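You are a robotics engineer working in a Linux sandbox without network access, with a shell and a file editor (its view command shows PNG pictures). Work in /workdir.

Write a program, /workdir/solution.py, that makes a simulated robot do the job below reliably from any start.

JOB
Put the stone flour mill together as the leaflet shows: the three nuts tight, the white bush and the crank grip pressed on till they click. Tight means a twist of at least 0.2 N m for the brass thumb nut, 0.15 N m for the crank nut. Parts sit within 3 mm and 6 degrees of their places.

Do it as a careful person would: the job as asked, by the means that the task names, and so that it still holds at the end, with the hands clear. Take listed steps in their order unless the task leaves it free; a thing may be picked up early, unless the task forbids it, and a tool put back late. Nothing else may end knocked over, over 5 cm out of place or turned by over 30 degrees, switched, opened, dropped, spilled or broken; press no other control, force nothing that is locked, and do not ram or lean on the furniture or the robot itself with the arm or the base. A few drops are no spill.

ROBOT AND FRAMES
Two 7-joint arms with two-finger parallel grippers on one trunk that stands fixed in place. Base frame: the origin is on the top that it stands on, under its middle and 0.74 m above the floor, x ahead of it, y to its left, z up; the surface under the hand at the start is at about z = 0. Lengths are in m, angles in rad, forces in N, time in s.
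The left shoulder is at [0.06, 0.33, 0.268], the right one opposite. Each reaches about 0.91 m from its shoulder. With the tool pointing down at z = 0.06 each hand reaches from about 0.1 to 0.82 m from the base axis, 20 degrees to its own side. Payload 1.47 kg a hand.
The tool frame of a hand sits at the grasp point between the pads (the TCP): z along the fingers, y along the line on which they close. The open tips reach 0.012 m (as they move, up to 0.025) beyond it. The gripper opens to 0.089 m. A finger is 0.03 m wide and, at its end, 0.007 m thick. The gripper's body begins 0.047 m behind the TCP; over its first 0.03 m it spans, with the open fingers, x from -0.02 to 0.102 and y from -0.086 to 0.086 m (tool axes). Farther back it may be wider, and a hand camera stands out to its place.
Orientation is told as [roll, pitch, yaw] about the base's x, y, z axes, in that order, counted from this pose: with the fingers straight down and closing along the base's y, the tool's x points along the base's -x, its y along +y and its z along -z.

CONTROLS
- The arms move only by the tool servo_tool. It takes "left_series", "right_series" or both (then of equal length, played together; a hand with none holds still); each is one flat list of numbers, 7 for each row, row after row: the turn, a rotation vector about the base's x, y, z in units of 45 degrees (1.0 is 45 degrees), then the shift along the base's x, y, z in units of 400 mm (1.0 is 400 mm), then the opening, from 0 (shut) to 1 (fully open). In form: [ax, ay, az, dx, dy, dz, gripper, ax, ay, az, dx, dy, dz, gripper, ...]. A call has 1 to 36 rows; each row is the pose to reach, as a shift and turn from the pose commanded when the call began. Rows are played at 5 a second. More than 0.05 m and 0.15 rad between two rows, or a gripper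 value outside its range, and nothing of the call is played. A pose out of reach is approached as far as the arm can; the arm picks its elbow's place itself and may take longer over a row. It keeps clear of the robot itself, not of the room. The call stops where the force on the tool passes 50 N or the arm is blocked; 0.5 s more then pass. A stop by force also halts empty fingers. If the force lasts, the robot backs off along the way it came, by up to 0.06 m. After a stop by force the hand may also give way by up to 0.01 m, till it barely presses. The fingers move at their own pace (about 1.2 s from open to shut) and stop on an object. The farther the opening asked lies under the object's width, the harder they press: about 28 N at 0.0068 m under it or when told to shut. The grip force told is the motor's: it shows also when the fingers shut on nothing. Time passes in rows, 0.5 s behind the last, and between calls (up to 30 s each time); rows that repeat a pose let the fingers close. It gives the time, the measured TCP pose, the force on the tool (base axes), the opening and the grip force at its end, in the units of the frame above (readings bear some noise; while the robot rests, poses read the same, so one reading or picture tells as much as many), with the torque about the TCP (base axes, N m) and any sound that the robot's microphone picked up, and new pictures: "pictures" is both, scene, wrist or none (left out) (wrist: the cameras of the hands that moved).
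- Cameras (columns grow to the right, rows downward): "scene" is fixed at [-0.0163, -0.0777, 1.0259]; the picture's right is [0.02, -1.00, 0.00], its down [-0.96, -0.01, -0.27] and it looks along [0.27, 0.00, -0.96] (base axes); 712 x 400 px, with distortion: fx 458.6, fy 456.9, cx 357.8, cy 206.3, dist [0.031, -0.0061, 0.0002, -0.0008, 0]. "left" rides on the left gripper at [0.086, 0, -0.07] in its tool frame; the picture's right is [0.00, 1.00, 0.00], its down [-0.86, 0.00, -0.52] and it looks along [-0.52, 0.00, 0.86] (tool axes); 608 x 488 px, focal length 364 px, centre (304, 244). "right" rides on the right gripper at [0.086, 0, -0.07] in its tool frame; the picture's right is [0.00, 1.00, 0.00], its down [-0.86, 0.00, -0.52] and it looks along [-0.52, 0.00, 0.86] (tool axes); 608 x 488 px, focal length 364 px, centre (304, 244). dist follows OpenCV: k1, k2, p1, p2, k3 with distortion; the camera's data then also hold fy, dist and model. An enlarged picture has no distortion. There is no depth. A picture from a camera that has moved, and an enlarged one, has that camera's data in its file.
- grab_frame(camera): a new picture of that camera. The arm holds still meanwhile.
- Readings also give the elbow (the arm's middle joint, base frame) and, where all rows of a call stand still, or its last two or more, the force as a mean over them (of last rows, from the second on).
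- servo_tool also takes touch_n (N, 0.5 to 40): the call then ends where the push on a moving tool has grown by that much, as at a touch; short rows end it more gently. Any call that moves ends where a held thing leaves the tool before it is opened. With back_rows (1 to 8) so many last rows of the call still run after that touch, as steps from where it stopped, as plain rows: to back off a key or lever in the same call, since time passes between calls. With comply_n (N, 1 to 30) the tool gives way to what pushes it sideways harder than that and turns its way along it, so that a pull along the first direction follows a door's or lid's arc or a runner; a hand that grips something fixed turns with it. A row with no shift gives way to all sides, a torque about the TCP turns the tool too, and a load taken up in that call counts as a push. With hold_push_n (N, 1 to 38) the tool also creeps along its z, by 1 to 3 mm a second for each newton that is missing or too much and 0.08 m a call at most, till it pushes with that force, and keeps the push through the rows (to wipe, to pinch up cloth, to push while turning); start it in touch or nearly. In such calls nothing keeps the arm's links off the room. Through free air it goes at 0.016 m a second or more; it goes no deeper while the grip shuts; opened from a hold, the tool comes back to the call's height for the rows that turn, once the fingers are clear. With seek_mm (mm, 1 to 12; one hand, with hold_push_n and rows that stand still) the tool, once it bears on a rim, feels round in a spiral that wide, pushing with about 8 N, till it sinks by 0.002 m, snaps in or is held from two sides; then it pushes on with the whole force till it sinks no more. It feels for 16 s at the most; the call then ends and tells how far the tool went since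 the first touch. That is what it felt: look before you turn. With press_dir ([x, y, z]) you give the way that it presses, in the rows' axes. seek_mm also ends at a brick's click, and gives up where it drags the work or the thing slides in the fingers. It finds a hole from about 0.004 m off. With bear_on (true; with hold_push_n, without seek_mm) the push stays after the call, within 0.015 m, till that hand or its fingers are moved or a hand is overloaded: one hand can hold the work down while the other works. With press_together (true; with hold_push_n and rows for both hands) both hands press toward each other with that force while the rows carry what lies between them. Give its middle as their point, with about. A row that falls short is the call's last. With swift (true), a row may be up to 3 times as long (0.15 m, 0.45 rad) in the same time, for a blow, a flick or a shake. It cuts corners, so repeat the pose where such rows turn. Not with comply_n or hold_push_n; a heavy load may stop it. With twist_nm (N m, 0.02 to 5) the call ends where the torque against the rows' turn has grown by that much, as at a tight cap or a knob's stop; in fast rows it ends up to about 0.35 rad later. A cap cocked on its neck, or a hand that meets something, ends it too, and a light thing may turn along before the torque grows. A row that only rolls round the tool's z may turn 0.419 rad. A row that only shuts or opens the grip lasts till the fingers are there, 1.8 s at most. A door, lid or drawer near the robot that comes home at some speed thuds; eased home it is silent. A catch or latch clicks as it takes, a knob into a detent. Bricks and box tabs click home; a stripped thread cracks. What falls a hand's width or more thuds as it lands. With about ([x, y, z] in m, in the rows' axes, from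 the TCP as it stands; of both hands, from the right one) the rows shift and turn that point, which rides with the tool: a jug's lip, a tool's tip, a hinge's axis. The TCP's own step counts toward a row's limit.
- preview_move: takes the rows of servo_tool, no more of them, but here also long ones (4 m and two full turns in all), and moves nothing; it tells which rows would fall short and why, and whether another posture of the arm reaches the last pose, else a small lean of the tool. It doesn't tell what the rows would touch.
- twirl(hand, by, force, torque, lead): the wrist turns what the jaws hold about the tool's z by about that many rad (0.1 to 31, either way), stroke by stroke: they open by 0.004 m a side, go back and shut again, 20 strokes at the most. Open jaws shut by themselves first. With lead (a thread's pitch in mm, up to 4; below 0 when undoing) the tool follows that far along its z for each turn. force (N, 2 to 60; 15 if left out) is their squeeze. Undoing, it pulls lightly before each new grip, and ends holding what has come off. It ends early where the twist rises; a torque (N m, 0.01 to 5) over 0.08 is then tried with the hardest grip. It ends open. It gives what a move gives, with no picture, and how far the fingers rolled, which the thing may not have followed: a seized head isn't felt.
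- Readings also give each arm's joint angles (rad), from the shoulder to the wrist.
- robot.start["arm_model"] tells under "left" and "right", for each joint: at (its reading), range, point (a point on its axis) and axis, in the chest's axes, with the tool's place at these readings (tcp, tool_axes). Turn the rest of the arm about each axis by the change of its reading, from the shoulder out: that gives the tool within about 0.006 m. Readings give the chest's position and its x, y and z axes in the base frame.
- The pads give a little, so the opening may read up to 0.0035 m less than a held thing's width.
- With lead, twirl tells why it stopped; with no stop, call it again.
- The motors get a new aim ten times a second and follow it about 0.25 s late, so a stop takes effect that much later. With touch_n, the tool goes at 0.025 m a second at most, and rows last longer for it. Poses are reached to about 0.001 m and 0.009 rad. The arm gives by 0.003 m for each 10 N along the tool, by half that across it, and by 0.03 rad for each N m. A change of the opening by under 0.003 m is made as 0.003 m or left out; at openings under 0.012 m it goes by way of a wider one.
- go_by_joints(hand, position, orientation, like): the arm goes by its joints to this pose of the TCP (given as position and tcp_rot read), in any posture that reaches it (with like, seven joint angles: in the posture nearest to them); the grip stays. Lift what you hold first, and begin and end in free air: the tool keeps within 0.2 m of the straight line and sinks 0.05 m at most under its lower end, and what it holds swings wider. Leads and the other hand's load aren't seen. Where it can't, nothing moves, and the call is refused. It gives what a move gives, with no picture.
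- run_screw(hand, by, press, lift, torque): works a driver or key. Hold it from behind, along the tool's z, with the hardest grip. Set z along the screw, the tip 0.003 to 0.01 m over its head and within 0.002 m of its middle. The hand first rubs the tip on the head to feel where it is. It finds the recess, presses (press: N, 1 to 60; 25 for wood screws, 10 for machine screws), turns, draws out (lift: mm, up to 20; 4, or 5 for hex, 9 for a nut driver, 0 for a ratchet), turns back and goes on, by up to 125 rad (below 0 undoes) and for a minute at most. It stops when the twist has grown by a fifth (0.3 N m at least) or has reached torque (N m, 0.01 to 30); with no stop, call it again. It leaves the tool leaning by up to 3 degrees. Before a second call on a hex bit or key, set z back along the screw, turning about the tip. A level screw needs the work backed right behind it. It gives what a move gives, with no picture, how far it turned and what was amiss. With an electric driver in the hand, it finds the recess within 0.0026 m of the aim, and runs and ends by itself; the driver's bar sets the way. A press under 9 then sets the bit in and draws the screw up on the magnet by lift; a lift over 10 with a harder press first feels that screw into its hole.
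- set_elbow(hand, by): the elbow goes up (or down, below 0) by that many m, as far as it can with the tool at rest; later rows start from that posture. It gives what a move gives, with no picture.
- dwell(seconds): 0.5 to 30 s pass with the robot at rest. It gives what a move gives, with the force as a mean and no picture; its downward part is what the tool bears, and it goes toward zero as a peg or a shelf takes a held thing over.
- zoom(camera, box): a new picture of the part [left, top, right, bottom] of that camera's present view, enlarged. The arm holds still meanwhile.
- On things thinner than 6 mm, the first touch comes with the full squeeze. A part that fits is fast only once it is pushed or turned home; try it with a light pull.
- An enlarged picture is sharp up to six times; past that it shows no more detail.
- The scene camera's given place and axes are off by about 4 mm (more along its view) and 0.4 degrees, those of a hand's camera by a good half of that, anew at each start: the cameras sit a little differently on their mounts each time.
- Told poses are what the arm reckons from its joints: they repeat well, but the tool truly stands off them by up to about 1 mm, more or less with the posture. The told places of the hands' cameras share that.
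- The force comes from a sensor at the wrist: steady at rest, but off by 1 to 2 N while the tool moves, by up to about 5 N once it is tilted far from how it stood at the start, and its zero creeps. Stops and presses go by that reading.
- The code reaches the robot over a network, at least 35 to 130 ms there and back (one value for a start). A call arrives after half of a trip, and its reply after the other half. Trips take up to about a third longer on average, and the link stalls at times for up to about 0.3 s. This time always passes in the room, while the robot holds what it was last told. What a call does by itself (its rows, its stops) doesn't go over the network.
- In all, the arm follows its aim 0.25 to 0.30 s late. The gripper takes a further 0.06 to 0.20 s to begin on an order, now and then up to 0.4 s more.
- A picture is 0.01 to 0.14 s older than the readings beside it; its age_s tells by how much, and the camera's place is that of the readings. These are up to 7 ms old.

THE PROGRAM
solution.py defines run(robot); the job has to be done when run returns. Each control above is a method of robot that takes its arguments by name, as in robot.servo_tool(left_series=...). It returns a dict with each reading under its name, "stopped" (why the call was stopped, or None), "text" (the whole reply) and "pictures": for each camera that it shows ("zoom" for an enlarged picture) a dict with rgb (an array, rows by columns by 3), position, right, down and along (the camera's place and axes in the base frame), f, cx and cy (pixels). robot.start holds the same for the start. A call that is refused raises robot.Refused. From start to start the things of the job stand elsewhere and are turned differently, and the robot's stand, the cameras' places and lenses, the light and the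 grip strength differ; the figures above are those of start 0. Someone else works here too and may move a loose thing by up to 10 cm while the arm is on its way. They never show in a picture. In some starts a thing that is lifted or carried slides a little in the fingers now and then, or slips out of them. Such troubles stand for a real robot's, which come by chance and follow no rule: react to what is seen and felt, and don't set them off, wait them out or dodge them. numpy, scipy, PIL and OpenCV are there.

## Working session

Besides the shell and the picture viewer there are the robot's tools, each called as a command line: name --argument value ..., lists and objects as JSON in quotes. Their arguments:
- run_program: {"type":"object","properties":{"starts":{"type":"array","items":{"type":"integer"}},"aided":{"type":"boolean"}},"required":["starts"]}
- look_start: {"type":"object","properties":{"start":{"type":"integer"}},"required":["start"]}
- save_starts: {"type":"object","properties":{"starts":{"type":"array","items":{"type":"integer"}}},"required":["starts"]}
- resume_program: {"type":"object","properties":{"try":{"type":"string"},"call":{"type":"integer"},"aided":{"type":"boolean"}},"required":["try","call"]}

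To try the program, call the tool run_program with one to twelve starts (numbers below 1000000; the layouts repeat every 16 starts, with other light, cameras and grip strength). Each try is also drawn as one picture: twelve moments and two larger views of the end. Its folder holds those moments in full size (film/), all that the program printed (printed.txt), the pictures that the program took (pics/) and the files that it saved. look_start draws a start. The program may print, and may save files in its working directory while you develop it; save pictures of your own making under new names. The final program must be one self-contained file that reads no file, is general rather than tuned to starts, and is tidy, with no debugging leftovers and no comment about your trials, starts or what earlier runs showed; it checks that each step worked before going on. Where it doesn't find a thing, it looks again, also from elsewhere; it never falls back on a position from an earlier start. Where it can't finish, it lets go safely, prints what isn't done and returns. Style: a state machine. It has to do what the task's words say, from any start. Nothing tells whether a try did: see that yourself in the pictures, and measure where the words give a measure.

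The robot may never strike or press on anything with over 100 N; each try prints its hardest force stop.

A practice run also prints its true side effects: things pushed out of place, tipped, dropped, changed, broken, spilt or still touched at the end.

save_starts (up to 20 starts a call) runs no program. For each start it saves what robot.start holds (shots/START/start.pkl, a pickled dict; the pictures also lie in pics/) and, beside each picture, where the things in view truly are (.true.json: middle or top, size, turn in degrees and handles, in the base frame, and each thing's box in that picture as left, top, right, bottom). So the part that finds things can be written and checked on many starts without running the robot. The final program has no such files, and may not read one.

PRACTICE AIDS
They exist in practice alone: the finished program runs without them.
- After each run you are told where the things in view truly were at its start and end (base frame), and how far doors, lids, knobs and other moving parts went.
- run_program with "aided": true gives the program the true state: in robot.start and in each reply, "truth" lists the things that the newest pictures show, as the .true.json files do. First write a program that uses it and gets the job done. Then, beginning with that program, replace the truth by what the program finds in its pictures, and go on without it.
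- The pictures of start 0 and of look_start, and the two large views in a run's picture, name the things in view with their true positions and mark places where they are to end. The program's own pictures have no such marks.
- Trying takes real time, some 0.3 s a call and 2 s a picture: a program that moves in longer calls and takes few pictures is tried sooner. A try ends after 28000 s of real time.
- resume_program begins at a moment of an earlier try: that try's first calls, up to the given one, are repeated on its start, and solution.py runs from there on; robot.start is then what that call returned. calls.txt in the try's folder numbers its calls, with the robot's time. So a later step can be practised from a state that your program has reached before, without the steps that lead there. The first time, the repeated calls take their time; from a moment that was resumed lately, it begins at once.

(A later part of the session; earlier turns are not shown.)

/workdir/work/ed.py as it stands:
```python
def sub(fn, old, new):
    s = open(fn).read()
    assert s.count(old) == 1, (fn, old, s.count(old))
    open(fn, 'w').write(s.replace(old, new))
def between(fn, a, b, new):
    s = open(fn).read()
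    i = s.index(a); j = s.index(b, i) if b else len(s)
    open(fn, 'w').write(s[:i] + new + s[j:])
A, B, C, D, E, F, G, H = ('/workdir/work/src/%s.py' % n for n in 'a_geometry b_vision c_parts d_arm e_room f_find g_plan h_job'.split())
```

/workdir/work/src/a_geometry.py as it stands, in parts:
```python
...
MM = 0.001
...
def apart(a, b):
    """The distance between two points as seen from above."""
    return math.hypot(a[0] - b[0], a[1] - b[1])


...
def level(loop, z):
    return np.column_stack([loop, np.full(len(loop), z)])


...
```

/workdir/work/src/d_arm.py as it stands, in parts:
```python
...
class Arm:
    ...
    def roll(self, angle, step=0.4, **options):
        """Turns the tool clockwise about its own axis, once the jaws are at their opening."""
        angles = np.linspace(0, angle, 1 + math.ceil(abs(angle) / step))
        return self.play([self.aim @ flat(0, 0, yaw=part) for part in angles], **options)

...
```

View /workdir/runs/042_start144/film.png

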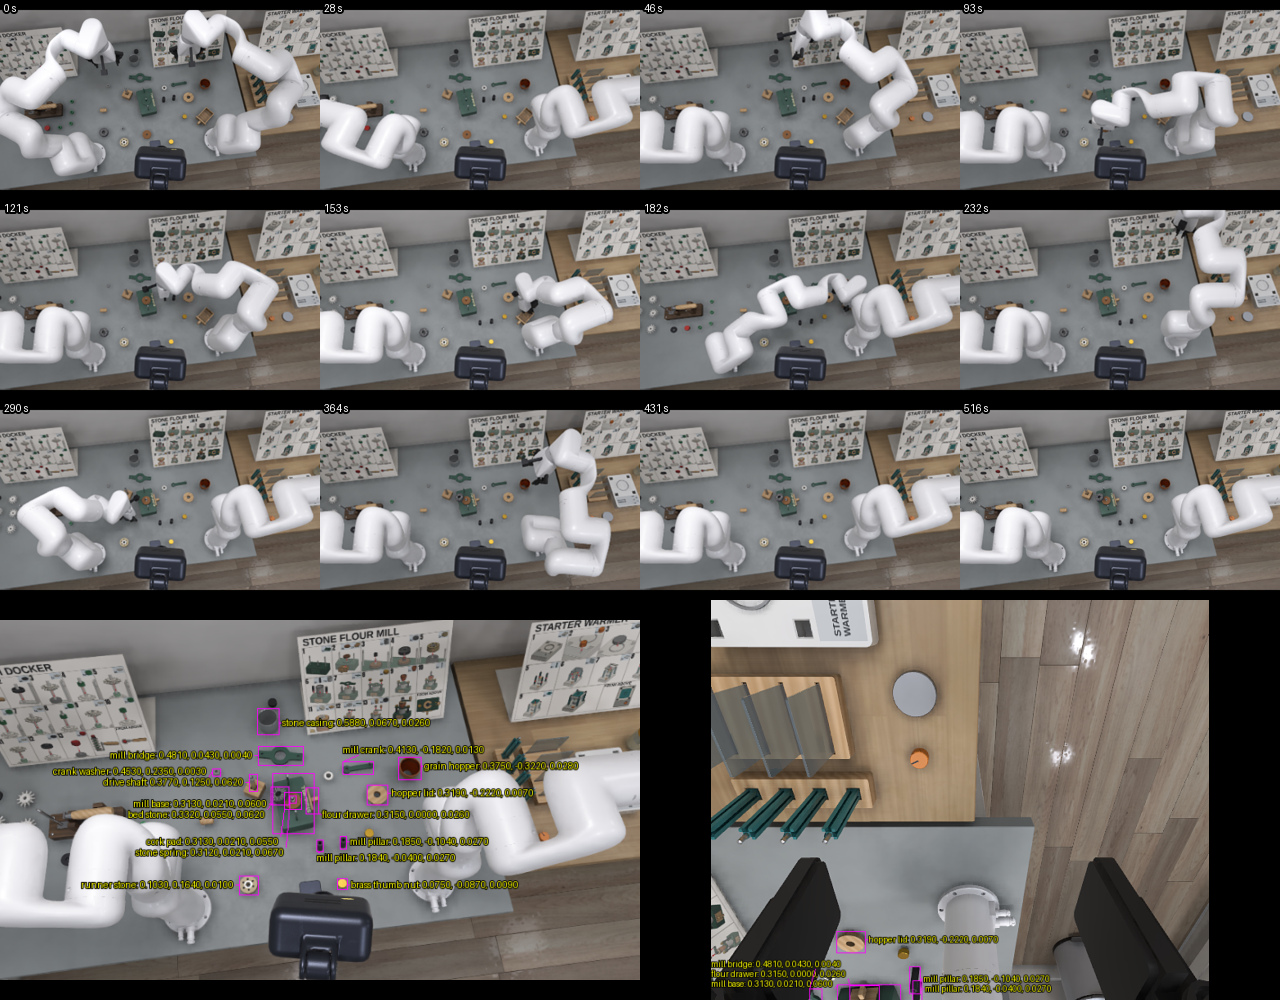

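```bash
cd /workdir/work; cat src/f_find.py
```

```text
# ---------------------------------------------------------------- finding things on the table

CLUTTER_TOP = 0.27


def tones(view):
    """A picture's lightness and hue on a log scale, and where it is even."""
    tone = cv2.GaussianBlur(np.log(view.rgb.astype(np.float32) + 20), (0, 0), 0.9)
    light = tone.mean(axis=2)
    slope = np.hypot(*(cv2.Sobel(light, -1, *d, scale=1 / 8) for d in ((1, 0), (0, 1))))
    return light, tone - light[..., None], slope < 0.012 + 2.2 * np.percentile(slope[::4, ::4], 30)


def patches(mask):
    """The connected patches of a mask, as labels and the size of each."""
    _, labels, stats, _ = cv2.connectedComponentsWithStats(mask.astype(np.uint8), connectivity=4)
    return labels, stats[:, cv2.CC_STAT_AREA] * (np.arange(len(stats)) > 0)


def table_grey(views):
    """The table's lightness and hue as one camera shows them: those of the largest even, grey patch."""
    greys = []
    for light, hue, even in map(tones, views):
        labels, sizes = patches(even & (light > 4.2) & (np.abs(hue).max(axis=2) < 0.16))
        patch = labels == sizes.argmax()
        greys.append([np.median(light[patch]), *np.median(hue[patch], axis=0)])
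    return np.median(greys, axis=0)


class Shot:
    """A wide view of the table: where it shows bare table, and all colours as they differ from the table's.
    The robot's own links, given as points, are never taken for table."""

    def __init__(self, view, grey, links=()):
        light, hue, even = tones(view)
        light, hue = light - grey[0], hue - grey[1:].astype(np.float32)
        plain = (even & (np.linalg.norm(hue, axis=2) < 0.025) & (light > -0.7) & (light < 0.35)).astype(np.uint8)
        for point in links:
            if view.grain(point) > 0.05 / view.f:
                cv2.circle(plain, np.round(view.project(point)).astype(int).tolist(), int(0.07 / view.grain(point)), 0, -1)
        grain = view.pose.p[2] / view.f
        gap = cv2.getStructuringElement(cv2.MORPH_ELLIPSE, (1 + 2 * round(5 * MM / grain),) * 2)
        labels, sizes = patches(cv2.morphologyEx(plain, cv2.MORPH_OPEN, gap))
        self.view, self.bare = view, (sizes * grain ** 2 > 0.004)[labels].astype(np.uint8)
        light -= np.median(light[self.bare > 0]) if self.bare.any() else 0.0
        self.colours = np.dstack([light, hue[..., 0], hue[..., 2]]).astype(np.float16)

    def colour_of(self, thing):
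        pixels = self.view.project(thing.corners)
        low, high = np.maximum(pixels.min(0), 0), np.minimum(pixels.max(0), self.view.size - 1)
        grid = np.stack(np.meshgrid(*np.linspace(low, high, 22).T), -1).reshape(-1, 2)
        on_it = hidden(self.view.on_level(grid, -MM), self.view.pose.p, [(thing.kind.solids, thing.pose)])
        columns, rows = np.round(grid[on_it] if on_it.any() else grid).astype(int).T
        return np.median(self.colours[rows, columns].astype(float), axis=0)

    def sight_of(self, thing):
        """The share of a part that is in the picture and clear of the fingers."""
        points, view = np.vstack([thing.corners, (thing.corners + thing.middle) / 2]), self.view
        return np.mean(view.shows(view.project(points), 0) & ~hidden(points, view.pose.p, view.bodies))

    def confirm(self, agreed):
        """Keeps only the bare patches that other pictures bear out in good part."""
        labels, sizes = patches(self.bare)
        self.bare &= (np.bincount(labels.ravel(), agreed.ravel()) > 0.25 * sizes)[labels]

    def forget(self, thing):
        """Counts a part, with the shadow round it, as bare table, unless something else hides it."""
        near, round_it = np.zeros((2, *self.bare.shape), np.uint8)
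        for outline in outlines(thing.kind, thing.pose, self.view.project):
            for mask, width in ((near, 0.018), (round_it, 0.05)):
                cv2.fillPoly(mask, [outline], 1)
                cv2.polylines(mask, [outline], True, 1, max(1, int(width / max(self.view.grain(thing.pose.p), 1e-4))))
        if 3 * np.sum(self.bare[round_it > near]) > np.sum(round_it > near):
            self.bare |= near


def seen_through(thing, shots):
    """Whether several shots show bare table where a part's middle should be."""
    pixels = [(shot, shot.view.project(thing.middle)) for shot in shots]
    return sum(bool(shot.view.shows(pixel) and shot.bare[int(pixel[1]), int(pixel[0])]) for shot, pixel in pixels) > 1


def outlines(kind, pose, project):
    """Polygons that together cover a part in a picture or on a map."""
    for solid in kind.solids:
        if not isinstance(solid, Wire):
            pixels = np.round(project(pose(solid_points(solid)))).astype(np.int32)
            is_plate = isinstance(solid, Prism) and solid.high[2] < 0.01 and abs(pose.R[2, 2]) > 0.9
            yield from np.split(pixels, 2) if is_plate else [cv2.convexHull(pixels)]


class Chart:
    """A grid over the table; rows run along y and columns along x."""

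    def __init__(self, cell):
        self.cell, self.low = cell, np.array([-0.04, -0.84])
        self.size = [round(0.88 / cell), round(1.68 / cell)]

    def place(self, columns, rows):
        return self.low[0] + self.cell * columns, self.low[1] + self.cell * rows

    def warp(self, view, z):
        """The mapping from a picture to the grid, laid at this height."""
        pixels = (view.size * np.array([(0.3, 0.3), (0.7, 0.3), (0.7, 0.7), (0.3, 0.7)])).astype(np.float32)
        cells = (view.on_level(pixels, z)[:, :2] - self.low) / self.cell
        return cv2.getPerspectiveTransform(pixels, cells.astype(np.float32))

    def empty(self, shots, z):
        """How many pictures see through each cell, at this height, to bare table."""
        return sum(cv2.warpPerspective(shot.bare, self.warp(shot.view, z), self.size, flags=cv2.INTER_NEAREST)
                   for shot in shots)


def guises(kind, fallen):
    """How a part may be met on the table: as it is laid out or, if it may have fallen, any way up."""
    ways = kind.attitudes if fallen else {GRIP: kind.attitudes[1:2], SHAFT: []}.get(kind, kind.attitudes[:1])
    return [Thing(kind, resting(kind, R)) for R in ways] + [Thing(HOLDER, Pose())] * (kind is SHAFT)


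def candidates(guise, known, shots, chart):
    """The places where an island in the bare table, less the known things, has about the outline of a part;
    the likeliest first."""
    kind = guise.kind
    filled = np.float32(chart.empty(shots, 0.7 * guise.pose(solid_points(kind.body))[:, 2].max()) == 0)
    for thing in known:
        for outline in outlines(thing.kind, thing.pose, lambda points: (points[:, :2] - chart.low) / chart.cell):
            cv2.fillPoly(filled, [outline], 0.0)
            cv2.polylines(filled, [outline], True, 0.0, 3)
    half = int((extent(kind.solids)[1] + 0.016) / chart.cell)
    poses = [guise.pose.spun(yaw, 0 * UP) for yaw in np.arange(0, guise.period - 0.01, TURN / 24)]
    poses = poses if guise.period > SIXTH else [guise.pose]
    score, which = np.zeros_like(filled), np.zeros(filled.shape, np.uint8)
    for number, pose in enumerate(poses):
        shape = np.zeros((2 * half + 1,) * 2, np.uint8)
        for outline in outlines(kind, pose, lambda points: points[:, :2] / chart.cell + half):
            cv2.fillPoly(shape, [outline], 1)
        outside = cv2.distanceTransform(1 - shape, cv2.DIST_L2, 3) * chart.cell
        core, rim = outside <= 2.5 * MM, (outside > 6 * MM) & (outside < 14 * MM)
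        match = cv2.filter2D(filled, -1, (core / core.sum() - rim / rim.sum()).astype(np.float32))
        which[match > score], score = number, np.maximum(score, match)
    while score.max() > 0.3:
        _, peak, _, (column, row) = cv2.minMaxLoc(score)
        cv2.circle(score, (column, row), int(0.016 / chart.cell), 0.0, -1)
        yield peak, Thing(kind, poses[which[row, column]].shifted((*chart.place(column, row), 0)))


def likeness(thing, shots, riders=()):
    """Sets a candidate's place right, and tells how well the nearest pictures bear out its edges and, unless other
    parts stand on it, its colour."""
    kind = thing.kind
    shots = sorted((shot for shot in shots if shot.sight_of(thing) > 0.4),
                   key=lambda shot: np.linalg.norm(thing.middle - shot.view.pose.p) - shot.sight_of(thing))[:4]

    def off_colour():
        misses = [0.0 if riders else kind.unlike(shot.colour_of(thing)) for shot in shots]
        return np.percentile(misses, 25) if shots else math.inf

    if off_colour() > 4:
        return 0.0
    turns = np.radians(range(-12, 13, 3) if thing.period > SIXTH else (0,))
    spread = (5 * MM, 5 * MM, 0, 0, 0, 0.1 * (len(turns) > 1))
    freedom = Freedom((9 * MM, 9 * MM, 0), spread, [(0, 0, turn) for turn in turns])
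    views = [shot.view.cut(thing.corners, 0.02) for shot in shots]
    poses = [search_pose(kind.solids, thing.pose, view, freedom, riders, view.grain(thing.pose.p)) for view in views]
    middles = np.array([pose(kind.middle) for pose in poses])
    scatter = np.linalg.norm(middles - np.median(middles, axis=0), axis=1)
    fit = fit_model(kind.solids, poses[scatter.argmin()], views, Freedom((0, 0, 0), spread), riders)
    thing.pose = fit.pose
    return fit.share - 0.15 * max(off_colour() - 1, 0) - 0.02 * np.median(scatter) / MM - 0.15 / len(views)


def overlap(a, b):
    """Whether two things would have to share their ground."""
    hulls = [cv2.convexHull(np.float32(thing.pose(part_points(thing.kind))[:, :2] / MM)) for thing in (a, b)]
    return cv2.intersectConvexConvex(*hulls)[0] > 0.2 * min(map(cv2.contourArea, hulls))


def proposals(kind, known, fallen, shots):
    """Candidates for a part, each with a score, leaving out what stands where known things do."""
    for guise in guises(kind, fallen):
        fresh = ((outline, thing) for outline, thing in candidates(guise, known, shots, Chart(2 * MM))
                 if not any(overlap(thing, other) for other in known))
        for outline, thing in itertools.islice(fresh, int(8 + 0.2 / extent(kind.solids)[1])):
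            thing.stray = fallen and thing.kind not in (BASE, HOLDER)
            score = likeness(thing, shots) + 0.5 * outline - 0.03 * fallen * thing.pose.lean
            yield score - 0.5 * (fallen and thing.kind is HOLDER and seen_through(thing, shots)), thing


def find_parts(wanted, known, room, shots, least, fallen=False):
    """Shares the likely places out among the wanted parts. The kit's parts lie together, so what lies far from
    the rest counts for less; so do a place where a close look did not find the part, and one that something else
    has always taken up."""
    found = sorted(((score, kind, thing) for kind in dict.fromkeys(wanted)
                    for score, thing in proposals(kind, known + room.holders * (kind is not SHAFT), fallen, shots)
                    if score > least),
                   key=lambda entry: -entry[0])
    if not found:
        return []
    centre = np.median([thing.middle for thing in known or [entry[2] for entry in found[:12]]], axis=0)
    places, worth, choices = [], np.zeros((len(wanted), len(found))), {}
    for score, kind, thing in found:
        score -= max(apart(thing.middle, centre) - 0.45, 0) + least
        score -= 0.15 * sum(other.kind is kind and apart(other.middle, thing.middle) < 0.012 for other in room.doubts)
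        score -= 0.3 * (clearance(thing.middle[None], room.foreign or TRUNK) < 0)
        place = next((i for i, other in enumerate(places) if overlap(thing, other)), len(places))
        places += [thing] * (place == len(places))
        for row in (row for row, other in enumerate(wanted) if other is kind and score > worth[row, place]):
            worth[row, place], choices[row, place] = score, thing
    return [choices[pair] for pair in zip(*linear_sum_assignment(worth, maximize=True)) if pair in choices]


def lettered_way(base, shots):
    """The base's pose or its half turn, whichever has the bright lettering over the drawer's opening."""
    strip = level(np.mgrid[-40:41:2, -41:-28:2].reshape(2, -1).T, 47) * MM

    def brightness(pose):
        return sum(np.mean(sampled(shot.view.rgb, shot.view.project(pose(strip))))
                   for shot in shots if shot.sight_of(base) > 0.9)

    return max((base.pose, base.pose.spun(math.pi)), key=brightness)


def find_mill(room, shots):
    """Finds the mill after it has been moved. Once it bears parts, it is taken to have turned by little."""
    base, before, places = room.base, room.base.pose, []
    for _, guess in itertools.islice(candidates(Thing(BASE, Pose()), room.loose, shots, Chart(2 * MM)), 4):
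        guess.pose = guess.pose.spun(wrap(before.yaw - guess.pose.yaw) - wrap(before.yaw - guess.pose.yaw, math.pi))
        for _ in range(2):
            room.move_mill(guess.pose)
            score = likeness(guess, shots, [(thing.kind.solids, thing.pose) for thing in room.mill if thing.step])
        places.append((score, guess.pose if len(room.mill) > 1 else lettered_way(guess, shots)))
    room.move_mill(max([(0.3, before), *places], key=lambda place: place[0])[1])


def camera_tilts(albums, things):
    """For each camera's album of shots, the small turn about the finger tips that makes them all agree on where
    the parts are. The parts are moved to those places."""
    tips, sightings = MOUNT.inverse((0, 0, tip_length(OPEN))), []
    freedom = Freedom((5 * MM, 5 * MM, 0), (5 * MM, 5 * MM, 0, 0, 0, 0))
    for (camera, album), (number, thing) in itertools.product(enumerate(albums), enumerate(things)):
        for view in (shot.view for shot in album if shot.sight_of(thing) == 1):
            fit = fit_model(thing.kind.solids, thing.pose, [view.cut(thing.corners, 0.012)], freedom)
            if fit.share > 0.5:
                sightings.append((camera, number, view.pose, view.pose.inverse(fit.pose(thing.kind.middle))))

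    def unpack(values):
        turns, shifts = values[:6].reshape(2, 3) * 0.002, level(values[6:].reshape(-1, 2), 0) * 0.01
        return [Pose(tips - turned(turn) @ tips, turned(turn)) for turn in turns], shifts

    def misses(values):
        tilts, shifts = unpack(values)
        middles = [thing.middle + shift for thing, shift in zip(things, shifts)]
        rays = [unit((pose @ tilts[camera]).inverse(middles[number])) - unit(seen)
                for camera, number, pose, seen in sightings]
        return np.concatenate([0.5 * values, np.ravel(rays) / 0.001])

    tilts, shifts = unpack(least_squares(misses, np.zeros(6 + 2 * len(things)), loss="soft_l1", ftol=1e-4).x)
    for thing, shift in zip(things, shifts):
        thing.pose = thing.pose.shifted(shift)
    return tilts


def map_room(room, shots):
    """Notes the bare table and, as columns of clutter, the wall along its far edge and everything else that the
    pictures can't see through."""
    chart = Chart(8 * MM)
    agreed = np.uint8(chart.empty(shots, 0.0) > 1)
    for shot in shots:
        shot.confirm(cv2.warpPerspective(agreed, chart.warp(shot.view, 0.0), shot.view.size.tolist(),
                                         flags=cv2.INTER_NEAREST | cv2.WARP_INVERSE_MAP))
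        for thing in room.things:
            shot.forget(thing)
    labels, sizes = patches(chart.empty(shots, 0.0) > 0)
    x, y = chart.place(*np.meshgrid(*map(np.arange, chart.size)))
    cells = np.stack([x, y, 0 * x], axis=-1)
    table = (labels == sizes.argmax()) & (x > 0.1)
    room.floor = cells[::2, ::2][table[::2, ::2]]
    known = [piece for thing in room.things + room.holders for piece in thing.columns] or TRUNK
    standing = np.array([gaps(row, known)[0].min(axis=1) > 0.012 for row in cells]) & (x > 0.06)
    heights = np.zeros_like(x)
    for foot in (np.zeros(2), *(arm.shoulder for arm in room.arms)):
        standing &= np.hypot(x - foot[0], y - foot[1]) > 0.11
    for z in np.arange(4 * MM, CLUTTER_TOP, 0.02):
        standing &= chart.empty(shots, z) == 0
        heights[standing] = z + 0.02
    far_edge = x[0, table.sum(axis=0) * chart.cell > 0.24].max(initial=0.6)
    room.clutter = [column(far_edge + 0.105, 0, 1, half=(0.1, 1))]
    for i, strip in enumerate(heights.T):
        for top, run in itertools.groupby(enumerate(strip), key=lambda cell: cell[1]):
            rows = [row for row, _ in run]
            if top:
                half = np.array([1, len(rows)]) * chart.cell / 2
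                room.clutter.append(column(*chart.place(i, np.mean(rows)), top, half=tuple(half)))
    room.foreign = room.foreign or room.clutter
```

```bash
cd /workdir/work; cat src/b_vision.py
```

```text
# ---------------------------------------------------------------- fitting models to pictures

class View:
    """A picture with its camera, and the bodies that ride in front of that camera."""

    def __init__(self, picture, pose, bodies=()):
        self.pose = pose
        self.rgb = np.ascontiguousarray(picture["rgb"], np.uint8)
        self.f = float(picture["f"])
        self.centre = np.array([picture["cx"], picture["cy"]], float) - 0.5
        self.size = np.array(self.rgb.shape[1::-1])
        self.bodies = list(bodies)

    def project(self, points):
        q = (np.asarray(points) - self.pose.p) @ self.pose.R
        return q[..., :2] * (self.f / np.maximum(q[..., 2:], 1e-3)) + self.centre

    def rays(self, pixels):
        q = (np.asarray(pixels, float) - self.centre) / self.f
        return np.concatenate([q, np.ones_like(q[..., :1])], -1) @ self.pose.R.T

    def on_level(self, pixels, z):
        rays = self.rays(pixels)
        return self.pose.p + rays * ((z - self.pose.p[2]) / np.minimum(rays[..., 2:], -1e-6))

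    def shows(self, pixels, margin=3):
        return np.all((pixels >= margin) & (pixels < self.size - 1 - margin), axis=-1)

    def cut(self, points, margin):
        """The part of the picture round some points."""
        pixels, pad = self.project(points), margin / abs(self.grain(np.mean(points, axis=0)))
        low = np.clip(pixels.min(0) - pad, 0, self.size - 16).astype(int)
        high = np.clip(pixels.max(0) + pad, low + 16, self.size).astype(int)
        cx, cy = self.centre + 0.5 - low
        return View({"rgb": self.rgb[low[1]:high[1], low[0]:high[0]], "f": self.f, "cx": cx, "cy": cy},
                    self.pose, self.bodies)

    def grain(self, point):
        """The width of a pixel at a point."""
        return float((point - self.pose.p) @ self.pose.R[:, 2]) / self.f


def sampled(image, pixels):
    grid = np.asarray(pixels, np.float32)
    values = cv2.remap(image, grid.reshape(len(grid), -1, 2), None, cv2.INTER_LINEAR,
                       borderMode=cv2.BORDER_REPLICATE)
    return values.reshape(grid.shape[:-1] + image.shape[2:])


class Edges:
    """How sharply a picture changes across any line, with soft shading taken out."""

    def __init__(self, rgb, blur):
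        tone = np.log(rgb.astype(np.float32) + 40)
        band = cv2.GaussianBlur(tone, (0, 0), blur) - cv2.GaussianBlur(tone, (0, 0), 3 * blur)
        self.gx, self.gy = (cv2.Sobel(band, -1, *d, scale=blur / 8) for d in ((1, 0), (0, 1)))
        noise = float(np.median(np.linalg.norm(self.gx[::4, ::4], axis=-1)))
        self.faint = max(3.5 * noise, 0.008)

    def across(self, pixels, normals):
        change = sampled(self.gx, pixels) * normals[..., :1] + sampled(self.gy, pixels) * normals[..., 1:]
        return np.linalg.norm(change, axis=-1) / self.faint

    def fan(self, count):
        """The clearness (0 to 1) of edges at every pixel, for so many directions of the normal."""
        xx, yy, xy = (np.einsum("ijk,ijk->ij", a, b) / self.faint ** 2
                      for a, b in ((self.gx, self.gx), (self.gy, self.gy), (self.gx, self.gy)))
        layers = []
        for angle in np.arange(count) * math.pi / count:
            c, s = math.cos(angle), math.sin(angle)
            across = c * c * xx + s * s * yy + 2 * c * s * xy
            strength = np.sqrt(np.maximum(2 * across - xx - yy, 0))
            layers.append(strength / (strength + 2.0))
        return np.array(layers, np.float32)


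@dataclass
class Freedom:
    """How far a pose may be off: shifts and turns along three axes, to search and to trust.
    The turns are about the model's middle unless a pivot is given."""
    search: tuple
    spread: tuple
    turns: tuple = ((0.0, 0.0, 0.0),)
    axes: np.ndarray = field(default_factory=lambda: np.eye(3))
    pivot: np.ndarray = None


@dataclass
class Fit:
    pose: Pose
    share: float
    count: int

    @property
    def seen(self):
        return self.share > 0.33 and self.count >= 25


def contour(solids, pose, view, step, bodies=()):
    """The model's edge points in sight: their places, pixels and normals in the picture."""
    pieces = [piece for solid in solids for piece in solid.edges(pose.inverse(view.pose.p), step)]
    points = pose(np.vstack([piece[0] for piece in pieces]))
    ways = np.vstack([piece[1] for piece in pieces]) @ pose.R.T
    pixels = view.project(points)
    runs = view.project(points + 0.1 * MM * ways) - pixels
    keep = view.shows(pixels) & (np.linalg.norm(runs, axis=1) > 0.02 * MM / view.grain(pose.p))
    keep[keep] = ~hidden(points[keep], view.pose.p, [(solids, pose), *bodies, *view.bodies])
    return points[keep], pixels[keep], unit(runs[keep])[:, ::-1] * (1, -1)


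def flow(view, points, directions):
    """How the pixels of points move per metre along directions."""
    still = view.project(points)
    return np.stack([(view.project(points + 1e-5 * d) - still) / 1e-5 for d in directions], axis=-1)


def extent(solids):
    low, high = np.min([s.low for s in solids], 0), np.max([s.high for s in solids], 0)
    return (low + high) / 2, float(np.linalg.norm(high - low)) / 2


def search_pose(solids, pose, view, freedom, bodies, cell):
    """The pose, out of a grid of shifts and the given turns, that the picture's edges bear out best;
    in doubt, the one with the smaller shift."""
    middle, radius = extent(solids)
    pivot = middle if freedom.pivot is None else freedom.pivot
    shrink = min(1.0, view.grain(pose(middle)) / (0.7 * cell))
    size = np.maximum(np.round(view.size * shrink).astype(int), 8)
    fan = Edges(cv2.resize(view.rgb, tuple(size), interpolation=cv2.INTER_AREA), 1.0).fan(8)
    ranges = [np.arange(-round(r / cell), round(r / cell) + 1) * cell for r in freedom.search]
    shifts = np.stack(np.meshgrid(*ranges), -1).reshape(-1, 3)
    best = (-1.0, pose)
    for turn in freedom.turns:
        R = turned(freedom.axes @ turn) @ pose.R
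        trial = Pose(pose(pivot) - R @ pivot, R)
        points, pixels, normals = contour(solids, trial, view, max(radius / 14, MM), bodies)
        if len(points) < 12:
            continue
        layer = np.round(np.arctan2(normals[:, 1], normals[:, 0]) * 8 / math.pi).astype(int) % 8
        moves = flow(view, points, freedom.axes.T)
        for chunk in np.array_split(shifts, len(shifts) // 800 + 1):
            at = ((pixels[..., None] + moves @ chunk.T + 0.5) * (size / view.size)[:, None]).astype(np.int32)
            rows, columns = np.clip(at[:, 1], 0, size[1] - 1), np.clip(at[:, 0], 0, size[0] - 1)
            scores = fan[layer[:, None], rows, columns].mean(0) - 0.004 * np.linalg.norm(chunk, axis=1) / MM
            if scores.max() > best[0]:
                best = (scores.max(), trial.shifted(freedom.axes @ chunk[scores.argmax()]))
    return best[1]


def nearest_edges(edges, pixels, normals, reach):
    """For each point, the offset (pixels) to the likeliest edge across it, and that edge's clearness."""
    offsets = np.arange(-math.ceil(reach) - 1, math.ceil(reach) + 1.1, 0.5)
    strength = edges.across(pixels[:, None] + offsets[:, None] * normals[:, None], normals[:, None])
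    before, here, after = strength[:, :-2], strength[:, 1:-1], strength[:, 2:]
    peaks = (here >= before) & (here > after)
    worth = peaks * here / (here + 2.0) * np.exp(-(offsets[1:-1] / reach) ** 2)
    i, j = np.arange(len(pixels)), worth.argmax(1)
    bend = np.minimum(before[i, j] - 2 * here[i, j] + after[i, j], -1e-6)
    fine = np.clip(0.5 * (before[i, j] - after[i, j]) / bend, -0.5, 0.5)
    return offsets[j + 1] + 0.5 * fine, peaks[i, j] * here[i, j] ** 2 / (here[i, j] ** 2 + 1)


def fit_model(solids, pose, views, freedom, bodies=()):
    """Fits a model's edges to pictures, from a guess that may be off by the given freedom.
    In a direction that the edges leave open, it keeps the place of the guess."""
    middle, radius = extent(solids)
    pivot = middle if freedom.pivot is None else freedom.pivot
    anchor = pose(pivot)
    if any(freedom.search) or len(freedom.turns) > 1:
        pose = search_pose(solids, pose, views[0], freedom, bodies, max(0.5 * MM, views[0].grain(pose.p)))
    guess = pose
    spread = np.maximum(np.array(freedom.spread, float), 1e-7)
    maps = [Edges(view.rgb, float(np.clip(0.1 * MM / view.grain(pose(middle)), 0.8, 1.4))) for view in views]
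    share, count = 0.0, 0
    for reach in (0.8 * MM, 0.6 * MM, 0.4 * MM, 0.3 * MM, 0.25 * MM, 0.25 * MM):
        rows, misses, weights, hits = [], [], [], []
        for view, edges in zip(views, maps):
            points, pixels, normals = contour(solids, pose, view, max(radius / 35, 0.4 * MM), bodies)
            if len(points) < 12:
                continue
            grain = view.grain(pose(middle))
            span = max(reach / grain, 1.5)
            offsets, clearness = nearest_edges(edges, pixels, normals, span)
            levers = points - pose(pivot)
            motions = [*freedom.axes.T, *(np.cross(axis, levers) for axis in freedom.axes.T)]
            rows.append(np.einsum("nk,nkj->nj", normals, flow(view, points, motions)))
            misses.append(offsets)
            scatter = max(0.5, 0.04 * MM / grain) * math.sqrt(max(len(points) / 40, 1))
            weights.append(clearness / (1 + (2.5 * offsets / span) ** 2) / scatter ** 2)
            hits.append((clearness > 0.5) & (np.abs(offsets) < 0.7 * span))
        if not rows:
            return Fit(guess, 0.0, 0)
        J, miss, weight, hit = map(np.concatenate, (rows, misses, weights, hits))
        off = np.concatenate([pose(pivot) - anchor, turn_of(pose.R @ guess.R.T)])
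        off = (off.reshape(2, 3) @ freedom.axes).ravel()
        step = np.linalg.solve(J.T @ (J * weight[:, None]) + np.diag(spread ** -2),
                               J.T @ (weight * miss) - off / spread ** 2)
        R = turned(freedom.axes @ step[3:]) @ pose.R
        pose = Pose(pose(pivot) + freedom.axes @ step[:3] - R @ pivot, R)
        share, count = float(hit.mean()), len(hit)
    return Fit(pose, share, count)


def evidence(solids, pose, view, bodies=()):
    """How many more of a model's edge points have the picture's lines running their way than a wrong model has."""
    _, pixels, normals = contour(solids, pose, view, 0.5 * MM, bodies)
    grain = view.grain(pose.p)
    edges = Edges(view.rgb, float(np.clip(0.15 * MM / grain, 0.8, 2)))
    near = pixels[:, None] + np.linspace(-0.3, 0.3, 5)[:, None] * MM / grain * normals[:, None]
    across, lengthwise = (np.sum(edges.across(near, way[:, None]) ** 2, axis=1)
                          for way in (normals, normals[:, ::-1] * (1, -1)))
    return np.sum((across - 3 * lengthwise) / (across + 3 * lengthwise + 5) - 0.25)
```

```bash
cd /workdir/work; cat > e55.py <<'EOF'
from ed import *
between(E, "    heights = np.linspace(solid.low[2]", "\n\n@functools.lru_cache(maxsize=None)\ndef part_points", '''    sides = zip(solid.loops[0], np.roll(solid.loops[0], -1, axis=0))
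    loop = np.vstack([np.linspace(a, b, math.ceil(apart(a, b) / (6 * MM)), endpoint=False) for a, b in sides])
    heights = np.linspace(solid.low[2], solid.high[2], 2 + int((solid.high[2] - solid.low[2]) / 0.015))
    return np.vstack([level(loop, z) for z in heights])
''')
EOF
python3 e55.py; cd /workdir/runs; for d in 02[89]_* 03* 04[02]_*; do [ -f $d/log.txt ] || continue; n=$(grep -c "left the tool" $d/log.txt); nf=$(grep "not found" $d/log.txt | head -1 | cut -c1-70); nd=$(grep "^not done" $d/log.txt | head -1 | cut -c11-50); [ -n "$nd" ] && echo "$d drops $n | $nf | $nd"; done; for r in 032 033 034 035 036 037 038 039 040 042; do echo -n "$r: $(ls -d ${r}_* | wc -l) starts, $(cat ${r}_*/log.txt | grep -c 'left the tool') drops; "; done; ls 042_start144 042_start144/pics | head -20; grep -c . 042_start144/calls.txt
```

```text
031_start48 drops 0 |  | the drawer is not made fast
031_start49 drops 0 |  | the drawer is not fitted
031_start50 drops 0 |  | the drawer is not fitted
031_start52 drops 0 |  | the drawer is not fitted
031_start55 drops 0 |  | the drawer is not fitted
031_start56 drops 0 |  | the drawer is not fitted
031_start57 drops 0 |  | the drawer is not fitted
031_start58 drops 0 |  | the drawer is not fitted
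031_start59 drops 1 |  | the cork pad is not fitted
032_start71 drops 1 |  | the crank nut is not fitted
035_start75 drops 0 |  | the crank grip is not made fast
035_start76 drops 1 |  | the lid is not fitted
035_start77 drops 1 |  | the brass nut is not fitted
035_start78 drops 1 |  | the crank is not fitted
035_start79 drops 1 |  | the crank nut is not made fast
036_start10 drops 0 | brass nut: not found: crank grip | the cork pad is not fitted
036_start12 drops 0 | hopper: not found: hopper | the cork pad is not fitted
036_start14 drops 0 | shaft: not found: shaft | the cork pad is not fitted
036_start7 drops 0 | shaft: not found: shaft | the cork pad is not fitted
036_start9 drops 1 | hopper: not found: hopper | the cork pad is not fitted
037_start84 drops 0 |  | the spring is not fitted
037_start85 drops 1 |  | the brass nut is not made fast
038_start47 drops 4 |  | the crank grip is not fitted
038_start99 drops 1 |  | the washer is not fitted
039_start104 drops 0 |  | the spring is not fitted
039_start106 drops 0 |  | the washer is not fitted
039_start107 drops 0 |  | the spring is not fitted
039_start108 drops 1 |  | the shaft is not fitted
039_start109 drops 3 |  | the crank nut is not fitted
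039_start110 drops 0 |  | the brass nut is not fitted
039_start112 drops 1 |  | the brass nut is not fitted
039_start113 drops 0 |  | the pillar is not fitted
039_start114 drops 0 |  | the drawer is not fitted
040_start125 drops 0 |  | the bed stone is not fitted
040_start126 drops 2 | crank grip: not found: crank grip | the crank grip is not fitted
042_start144 drops 1 | bed stone: not found: bed stone | the bed stone is not fitted
032: 8 starts, 9 drops; 033: 1 starts, 0 drops; 034: 1 starts, 0 drops; 035: 12 starts, 8 drops; 036: 12 starts, 2 drops; 037: 12 starts, 5 drops; 038: 12 starts, 11 drops; 039: 12 starts, 7 drops; 040: 12 starts, 10 drops; 042: 12 starts, 18 drops; 042_start144:
calls.txt
film
film.png
fits
log.txt
pics
printed.txt
solution.py
states

042_start144/pics:
000_left.json
000_left.png
000_right.json
000_right.png
000_scene.json
000_scene.png
004_left.json
004_left.png
304cat: '033_*/log.txt': No such file or directory
cat: '034_*/log.txt': No such file or directory
```

```bash
cd /workdir/work; cat sv.py | head -40; echo ----; cat t31.py | head -30; echo ----; cat inject.py; ls /workdir/runs/042_start144/pics | grep png | tr '\n' ' ' | cut -c1-900; grep -l "Shot(" t*.py | tail -5
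```

```text
from dev import *
from bundle import rundir
def mounts(s):
    fn = f'/workdir/work/cache/mounts{s}.pkl'
    if not os.path.exists(fn):
        os.makedirs('/workdir/work/cache', exist_ok=True)
        pics = load(rundir(s) + '/survey.pkl')
        m = {side: camera_mount([p for p in pics if p['side'] == side]) for side in SIDES}
        pickle.dump({k: (v.p, v.R) for k, v in m.items()}, open(fn, 'wb'))
    return {k: Pose(*v) for k, v in load(fn).items()}
def survey_views(s):
    m = mounts(s)
    return [View(p, Pose(*p['tool']) @ m[p['side']], [(fingers(p['w']), Pose(*p['tool']))]) for p in load(rundir(s) + '/survey.pkl') if p['side'] != 'scene']
def truths(s):
    out = []
    for f in glob.glob(f'/workdir/shots/{s}/pics/*.true.json'):
        for t in json.load(open(f))['things']:
            if not any(t['name'] == o['name'] and t['centre'] == o['centre'] for o in out): out.append(t)
    return out
def survey_shots(s):
    vs = survey_views(s)
    greys = [table_grey(vs[k::2]) for k in (0, 1)]
    return [Shot(v, greys[i % 2]) for i, v in enumerate(vs)]
class FakeRobot:
    def __init__(self, s): self.start = start(s)
NAMES = {'mill base': BASE, 'flour drawer': DRAWER, 'cork pad': CORK, 'bed stone': BED, 'stone spring': SPRING, 'runner stone': RUNNER, 'stone casing': CASING, 'mill pillar': PILLAR, 'mill bridge': BRIDGE,
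         'grain hopper': HOPPER, 'hopper lid': LID, 'drive shaft': SHAFT, 'mill crank': CRANK, 'crank washer': WASHER, 'brass thumb nut': NUT, 'shaft bush': BUSH, 'crank nut': CRANK_NUT, 'crank grip': GRIP}
def survey_shots(s):
    vs = survey_views(s); rb = FakeRobot(s); arms = [Arm(rb, side) for side in SIDES]
    greys = [table_grey(vs[k::2]) for k in (0, 1)]
    out = []
    for i, v in enumerate(vs):
        links = [np.linspace(a.shoulder * (1, 1, 0), a.shoulder, 9) for a in arms]
        a = arms[i % 2]; links.append(a.frames(a.posture(v.bodies[0][1])[0])[1][:5])
        out.append(Shot(v, greys[i % 2], np.vstack(links)))
    return out
KINDS = {k.name: k for k in list(globals().values()) if isinstance(k, Kind)}
def room_of(s):
    rb = FakeRobot(s); room = Room([Arm(rb, side) for side in SIDES])
    room.things = [Thing(KINDS[n], Pose(p, R)) for n, p, R in load(f'/workdir/work/cache/found{s}.pkl')]
----
from rs import *
from dg import _L
def last_job(run):
    fs = sorted(glob.glob('/workdir/runs/%s/states/*.pkl' % run), key=lambda f: float(os.path.basename(f).split('_')[0]))
    return _L(open(fs[-1], 'rb')).load()[0]
if __name__ == '__main__':
    tops = []
    for run, a, b, kind in (('036_start9', 473, 505, HOPPER), ('036_start12', 152, 185, HOPPER), ('036_start7', 388, 421, SHAFT), ('036_start14', 514, 547, SHAFT)):
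        job = last_job(run); shots = shots_of(run, a, b, job); print(run, len(shots))
        out = ranking(job, kind, shots, 4)
        overlay([t for _, t in out[:2]], shots); tops.append(cv2.imread('m.png'))
    cv2.imwrite('m.png', cv2.resize(np.vstack([np.hstack([t[:300], t[300:]]) for t in tops]), None, fx=0.7, fy=0.7, interpolation=cv2.INTER_AREA))
----
# ---- development harness: drops made on purpose
_SURVEYS, _LIMIT = 18, 6000
_align = Job.align
def _dropping_align(self):
    n = LEAFLET.index(self.step); seed = int(os.getcwd().split('start')[-1])
    rng = np.random.default_rng([seed, n]); done = self.__dict__.setdefault('dropped', set())
    odds = {SHAFT: 0.45, CRANK: 0.55, GRIP: 0.5, WASHER: 0.4, CRANK_NUT: 0.4, CORK: 0.1, PILLAR: 0.12, NUT: 0.18, BED: 0.15, CASING: 0.15}.get(self.step.kind, 0.25)
    if n in done or rng.random() > odds: return _align(self)
    done.add(n); arm, thing = self.errand.arm, self.errand.thing; space = Space(self.room, arm, (thing,))
    near = rng.random() < 0.45; pts = np.vstack([hand_points(OPEN), arm.in_hand(part_points(thing.kind))])
    for _ in range(300):
        at = self.room.base.pose.p + rng.uniform(-0.16, 0.16, 3) if near else arm.aim.p + rng.normal(size=3) * 0.03
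        tool = Pose((*at[:2], arm.aim.p[2] + rng.uniform(0.01, 0.11)), arm.aim.R @ turned((rng.normal() * 0.15, rng.normal() * 0.45, 0)))
        below = Thing(thing.kind, tool @ arm.in_hand).outline
        if space.ease(tool, pts) > 0.5 and clearance(below, self.room.around([thing])) > 0.004 and (not near or clearance(below, self.room.base.columns) < 0.035): break
    else: return _align(self)
    self.travel(arm, tool); arm.set_opening(min(arm.width + 0.02, OPEN)); arm.gripped = 1.0
    print('    DROPPED', thing.kind.name, 'near' * near, thing.middle / MM, 'lean %.2f' % thing.pose.lean)
    raise Trouble('dropped on purpose')
Job.align = _dropping_align
000_left.png 000_right.png 000_scene.png 004_left.png 006_left.png 009_left.png 011_left.png 014_left.png 016_left.png 018_left.png 021_left.png 025_right.png 027_right.png 030_right.png 032_right.png 035_right.png 037_right.png 040_right.png 042_right.png 047_zoom.png 051_zoom.png 057_zoom.png 058_zoom.png 063_zoom.png 066_zoom.png 072_zoom.png 075_zoom.png 081_zoom.png 085_zoom.png 087_zoom.png 091_zoom.png 094_zoom.png 098_zoom.png 101_zoom.png 105_zoom.png 108_zoom.png 112_zoom.png 120_zoom.png 124_zoom.png 130_zoom.png 131_zoom.png 135_zoom.png 141_zoom.png 147_zoom.png 148_zoom.png 156_zoom.png 159_zoom.png 163_zoom.png 164_zoom.png 167_zoom.png 175_zoom.png 178_zoom.png 183_zoom.png 186_zoom.png 190_zoom.png 194_zoom.png 201_left.png 203_left.png 206_left.png 208_left.png 210_left.png 212_left.png 214_left.png 216_left.png 221_right.png 223_right.png 225_right.png 227_right.png 22
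t51.py
```

```bash
cd /workdir/runs; grep -n -B9 -A2 "grip: it stuck" 042_start153/log.txt | cut -c1-170 | grep -v "^[0-9]*-ALIGN\|fit .* base" | head -40; grep -A3 "^INSERT" 042_start153/log.txt | tail -4 | cut -c1-170
```

```text
584-    fit 218 crank        d [ 0.19  0.13 -0.03] turn [-0.   0.   1.3] share 0.89 n 239
585-    fit 219 crank        d [ 0.44  0.74 -0.  ] turn [ 0. -0.  0.] share 0.92 n 190
586-    fit 220 crank        d [-0.09  0.04 -0.  ] turn [-0. -0.  0.] share 0.95 n 191
587-INSERT  [call 618 t 1210 real 3232]
588-    -- [ 0.28  0.09 12.8 ] F [0.4 0.3 1.4] stopped in row 13  
589-    -- [ 0.06 -0.04 12.8 ] F [0.5 0.1 1.2] stopped in row 3 ( 
590-    fit 221 crank grip   d [ 0.15  0.   -0.14] turn [ 0.  -0.4  0. ] share 0.74 n 368
591:crank grip: it stuck 13 mm from its seat
592-    at [-36.57 -63.12 217.  ] seat [ 72.    0.  183.5] F [0.5 0.1 1.2]
--
597-    fit 225 crank        d [ 0.19 -1.21 -0.05] turn [-0.1  0.1 -0. ] share 0.87 n 238
598-    fit 226 crank        d [ 0.23  0.1  -0.  ] turn [ 0. -0.  0.] share 0.95 n 191
599-    fit 227 crank        d [-0.2   0.23  0.  ] turn [-0. -0.  0.] share 0.98 n 191
600-INSERT  [call 630 t 1221 real 3256]
601-    -- [-0.   -0.03 12.5 ] F [0.6 0.1 1.5] stopped in row 13  
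602-    -- [ 0.09 -0.21 12.5 ] F [0.3 0.2 1.3] stopped in row 4 ( 
603-    fit 228 crank grip   d [ 0.01  0.   -0.13] turn [ 0.  -1.1  0. ] share 0.73 n 368
604:crank grip: it stuck 13 mm from its seat
605-    at [-37.05 -63.37 216.8 ] seat [ 72.    0.  183.5] F [ 0.2 -0.2  1.1]
--
610-    fit 232 crank        d [ 0.62 -1.21 -0.02] turn [-0.   0.   0.1] share 0.87 n 236
611-    fit 233 crank        d [ 0.38  0.18 -0.  ] turn [ 0. -0.  0.] share 0.90 n 191
612-    fit 234 crank        d [0.04 0.52 0.  ] turn [-0. -0.  0.] share 0.96 n 191
613-INSERT  [call 642 t 1233 real 3279]
614-    -- [-0.25 -0.34 12.6 ] F [0.4 0.1 1.7] stopped in row 14  
615-    -- [ 0.14 -0.11 12.5 ] F [0.5 0.  1.3] stopped in row 4 ( 
616-    fit 235 crank grip   d [ 0.01  0.01 -0.2 ] turn [ 0.  -1.5  0. ] share 0.72 n 367
617:crank grip: it stuck 13 mm from its seat
618-    at [-36.86 -63.9  217.2 ] seat [ 72.    0.  183.5] F [0.6 0.3 1.3]
619-RECOVER  [call 646 t 1240 real 3296]
--
646-    fit 249 crank        d [-0.   -0.99 -0.05] turn [-0.1  0.1 -0.4] share 0.90 n 238
647-    fit 250 crank        d [-0.14  0.1   0.  ] turn [-0. -0.  0.] share 0.95 n 191
648-    fit 251 crank        d [-0.15 -0.14 -0.  ] turn [-0. -0.  0.] share 0.98 n 190
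649-INSERT  [call 675 t 1274 real 3342]
650-    -- [-0.    0.01 13.3 ] F [0.6 0.1 1.7] stopped in row 14  
651-    -- [-0.09  0.01 13.  ] F [0.7 0.1 1.2] stopped in row 4 ( 
652-    fit 252 crank grip   d [ 0.09 -0.03 -0.13] turn [ 0.1 -0.3  0. ] share 0.70 n 367
653:crank grip: it stuck 14 mm from its seat
654-    at [-37.19 -62.27 217.1 ] seat [ 72.    0.  183.5] F [ 0.8 -0.1  1.1]
INSERT  [call 687 t 1286 real 3374]
    -- [0.25 0.49 0.  ] F [1.  0.  1.1] None 
    at [-37.66 -63.44 186.  ] seat [ 72.    0.  183.5] F [1.  0.  1.1]
CHECK  [call 688 t 1292 real 3391]
```

```bash
cd /workdir/runs; grep -H "it stuck" 03[5-9]_*/log.txt 04[0-2]_*/log.txt | sed 's/\/log.txt//' | awk -F: '{print $2 ":" $3 " " $1}' | sort | awk '{k=$1" "$2; printf "%s\n", $0}' | sed 's/ it stuck//; s/ from its seat//; s/start//' | tr '\n' ';' | cut -c1-1800; echo; for d in 04[02]_*; do awk -v d=$d '/errand crank grip.*SEAT/{f=1} f&&/^INSERT/{g=1} g&&/^    --/{print d, $0; exit}' $d/log.txt; done | cut -c1-110; cat /workdir/work/rs.py | head -30
```

```text
cork pad: 2 mm over its seat 037_93;cork pad: 22 mm over its seat 037_93;cork pad: 23 mm 040_125;cork pad: 24 mm 038_103;cork pad: 27 mm 038_103;cork pad: 28 mm 038_103;cork pad: 3 mm 038_100;cork pad: 3 mm over its seat 037_93;cork pad: 30 mm 038_103;crank grip: 11 mm over its seat 035_75;crank grip: 12 mm 038_46;crank grip: 12 mm over its seat 035_75;crank grip: 12 mm over its seat 035_75;crank grip: 13 mm 038_46;crank grip: 13 mm 038_98;crank grip: 13 mm 042_152;crank grip: 13 mm 042_153;crank grip: 13 mm 042_153;crank grip: 13 mm 042_153;crank grip: 13 mm over its seat 035_72;crank grip: 13 mm over its seat 035_72;crank grip: 13 mm over its seat 035_74;crank grip: 13 mm over its seat 035_75;crank grip: 13 mm over its seat 035_75;crank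 grip: 13 mm over its seat 035_75;crank grip: 13 mm over its seat 037_88;crank grip: 14 mm 042_153;crank grip: 3 mm over its seat 035_75;crank grip: 4 mm over its seat 035_75;crank grip: 4 mm over its seat 035_75;crank grip: 6 mm 038_100;crank nut: 4 mm 038_96;crank: 22 mm 038_44;crank: 6 mm over its seat 035_82;crank: 7 mm 038_44;drawer: 32 mm before its place 039_114;drawer: 34 mm before its place 039_114;drawer: 45 mm before its place 039_114;drawer: 45 mm before its place 039_114;runner stone: 2 mm 041_141;runner stone: 2 mm 041_141;runner stone: 2 mm 041_141;shaft: 10 mm 041_141;shaft: 12 mm 041_141;shaft: 18 mm 041_141;shaft: 21 mm 041_132;shaft: 5 mm 041_141;shaft: 5 mm 041_141;spring: 11 mm over its seat 037_84;spring: 13 mm over its seat 037_95;spring: 23 mm 039_104;spring: 23 mm 039_104;spring: 23 mm 039_104;spring: 5 mm 038_103;spring: 6 mm 039_104;spring: 8 mm 039_104;spring: 9 mm 039_104;washer: 13 mm over its seat 035_72;washer: 13 mm over its seat 035_82;washer: 13 mm over its seat 037_88;washer: 14 mm over its seat 037_9

040_start116     -- [ 0.25 -0.01 13.1 ] F [ 1.8 -2.  -0.7] stopped in row 15  
040_start117     -- [ 0.37 -0.09  0.  ] F [ 0.  -0.2  0.2] None 
040_start119     -- [ 0.07 -0.12  0.  ] F [-0.8  0.8 -0.8] None 
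040_start120     -- [0.32 0.23 0.1 ] F [-0.5  0.8 -0.4] None 
040_start121     -- [-0.06 -0.32  0.1 ] F [ 0.1 -0.3 -0.1] None 
040_start122     -- [-0.26  0.24  0.1 ] F [0.7 0.4 0.3] None 
040_start123     -- [-0.   0.   0.1] F [-0.2 -1.5  0. ] None 
040_start124     -- [-0.02 -0.01  0.1 ] F [ 0.1  0.1 -1.5] None 
040_start127     -- [-0.07  0.42 -0.5 ] F [-0.6  0.7  0.1] None 
042_start142     -- [ 0.14 -0.4   0.2 ] F [-0.4 -0.3  0.7] None 
042_start143     -- [-0.17  0.08 -0.3 ] F [0.4 0.6 0.3] None 
042_start145     -- [0.03 0.28 0.4 ] F [-0.3 -0.7  0. ] None 
042_start146     -- [-0.19 -0.78 12.4 ] F [0.2 0.6 0.1] stopped in row 15  
042_start147     -- [-0.46  0.1   0.2 ] F [ 0.5 -0.4  0.3] None 
042_start148     -- [0.12 0.1  0.2 ] F [ 0.5  0.5 -0.9] None 
042_start149     -- [ 0.02  0.4  -0.1 ] F [ 0.3 -0.2  0.2] None 
042_start150     -- [ 0.15  0.16 12.3 ] F [0.1 0.6 0.7] stopped in row 14  
042_start151     -- [-0.03  0.22  0.5 ] F [-0.1 -0.3  0.5] None 
042_start152     -- [ 0.74  0.4  12.5 ] F [ 0.  -0.5 -0.2] stopped in row 15  
042_start153     -- [ 0.28  0.09 12.8 ] F [0.4 0.3 1.4] stopped in row 13  
"""re-survey from saved pictures"""
from dg import *
from dg import _L
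import json
def shots_of(run, first, last, job):
    s = int(run.split('start')[1]); st = start(s % 16); shots = []
    for f in sorted(glob.glob('/workdir/runs/%s/pics/*.json' % run), key=lambda f: int(f.split('/')[-1].split('_')[0])):
        n, side = f.split('/')[-1][:-5].split('_')[:2]
        if side not in SIDES or not first <= int(n) <= last: continue
        c = json.load(open(f)); arm = job.arms[SIDES.index(side)]
        cam = lambda c: Pose(np.array(c['position']), np.column_stack([c['right'], c['down'], c['along']]))
        told = tool_of(st, side).inverse @ cam(st['pictures'][side])
        tool = cam(c) @ told.inverse; U, _, V = np.linalg.svd(tool.R); tool = Pose(tool.p, U @ V)
        c['rgb'] = cv2.imread(f[:-5] + '.png')[:, :, ::-1]
        links = [np.linspace(a.shoulder * (1, 1, 0), a.shoulder, 9) for a in job.arms] + [arm.frames(arm.posture(tool)[0])[1]]
        shots.append(Shot(View(c, tool @ arm.mount, [(fingers(OPEN), tool)]), arm.grey, np.vstack(links)))
    return shots
def explain(thing, shots):
    kind = thing.kind
    near = sorted((shot for shot in shots if shot.sight_of(thing) > 0.4), key=lambda shot: np.linalg.norm(thing.middle - shot.view.pose.p) - shot.sight_of(thing))[:4]
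    return [round(kind.unlike(s.colour_of(thing)), 1) for s in near]
def ranking(job, kind, shots, n=6, known=None):
    known = [t for t in job.room.things if t.kind is not kind] if known is None else known
    out = sorted(proposals(kind, known, True, shots), key=lambda p: -p[0])
    for score, t in out[:n]: print('  %.2f' % score, t.kind.name, (t.middle / MM).round(), 'lean %.0f' % math.degrees(t.pose.lean), explain(t, shots))
    return out
def overlay(things, shots, half=0.07):
    rows = []
    for t in things:
        near = sorted((shot for shot in shots if shot.sight_of(t) > 0.4), key=lambda shot: np.linalg.norm(t.middle - shot.view.pose.p) - shot.sight_of(t))[:4]; row = []
```

```bash
cd /workdir/work; python3 - <<'EOF'
import cv2, glob, numpy as np
fs = [glob.glob('/workdir/runs/042_start153/fits/%03d_*' % n)[0] for n in (219, 220, 221, 252)]
ims = [cv2.imread(f) for f in fs]
cv2.imwrite('m.png', np.vstack([np.hstack(ims[:2]), np.hstack(ims[2:])]))
EOF
```

```text
(no output)
```

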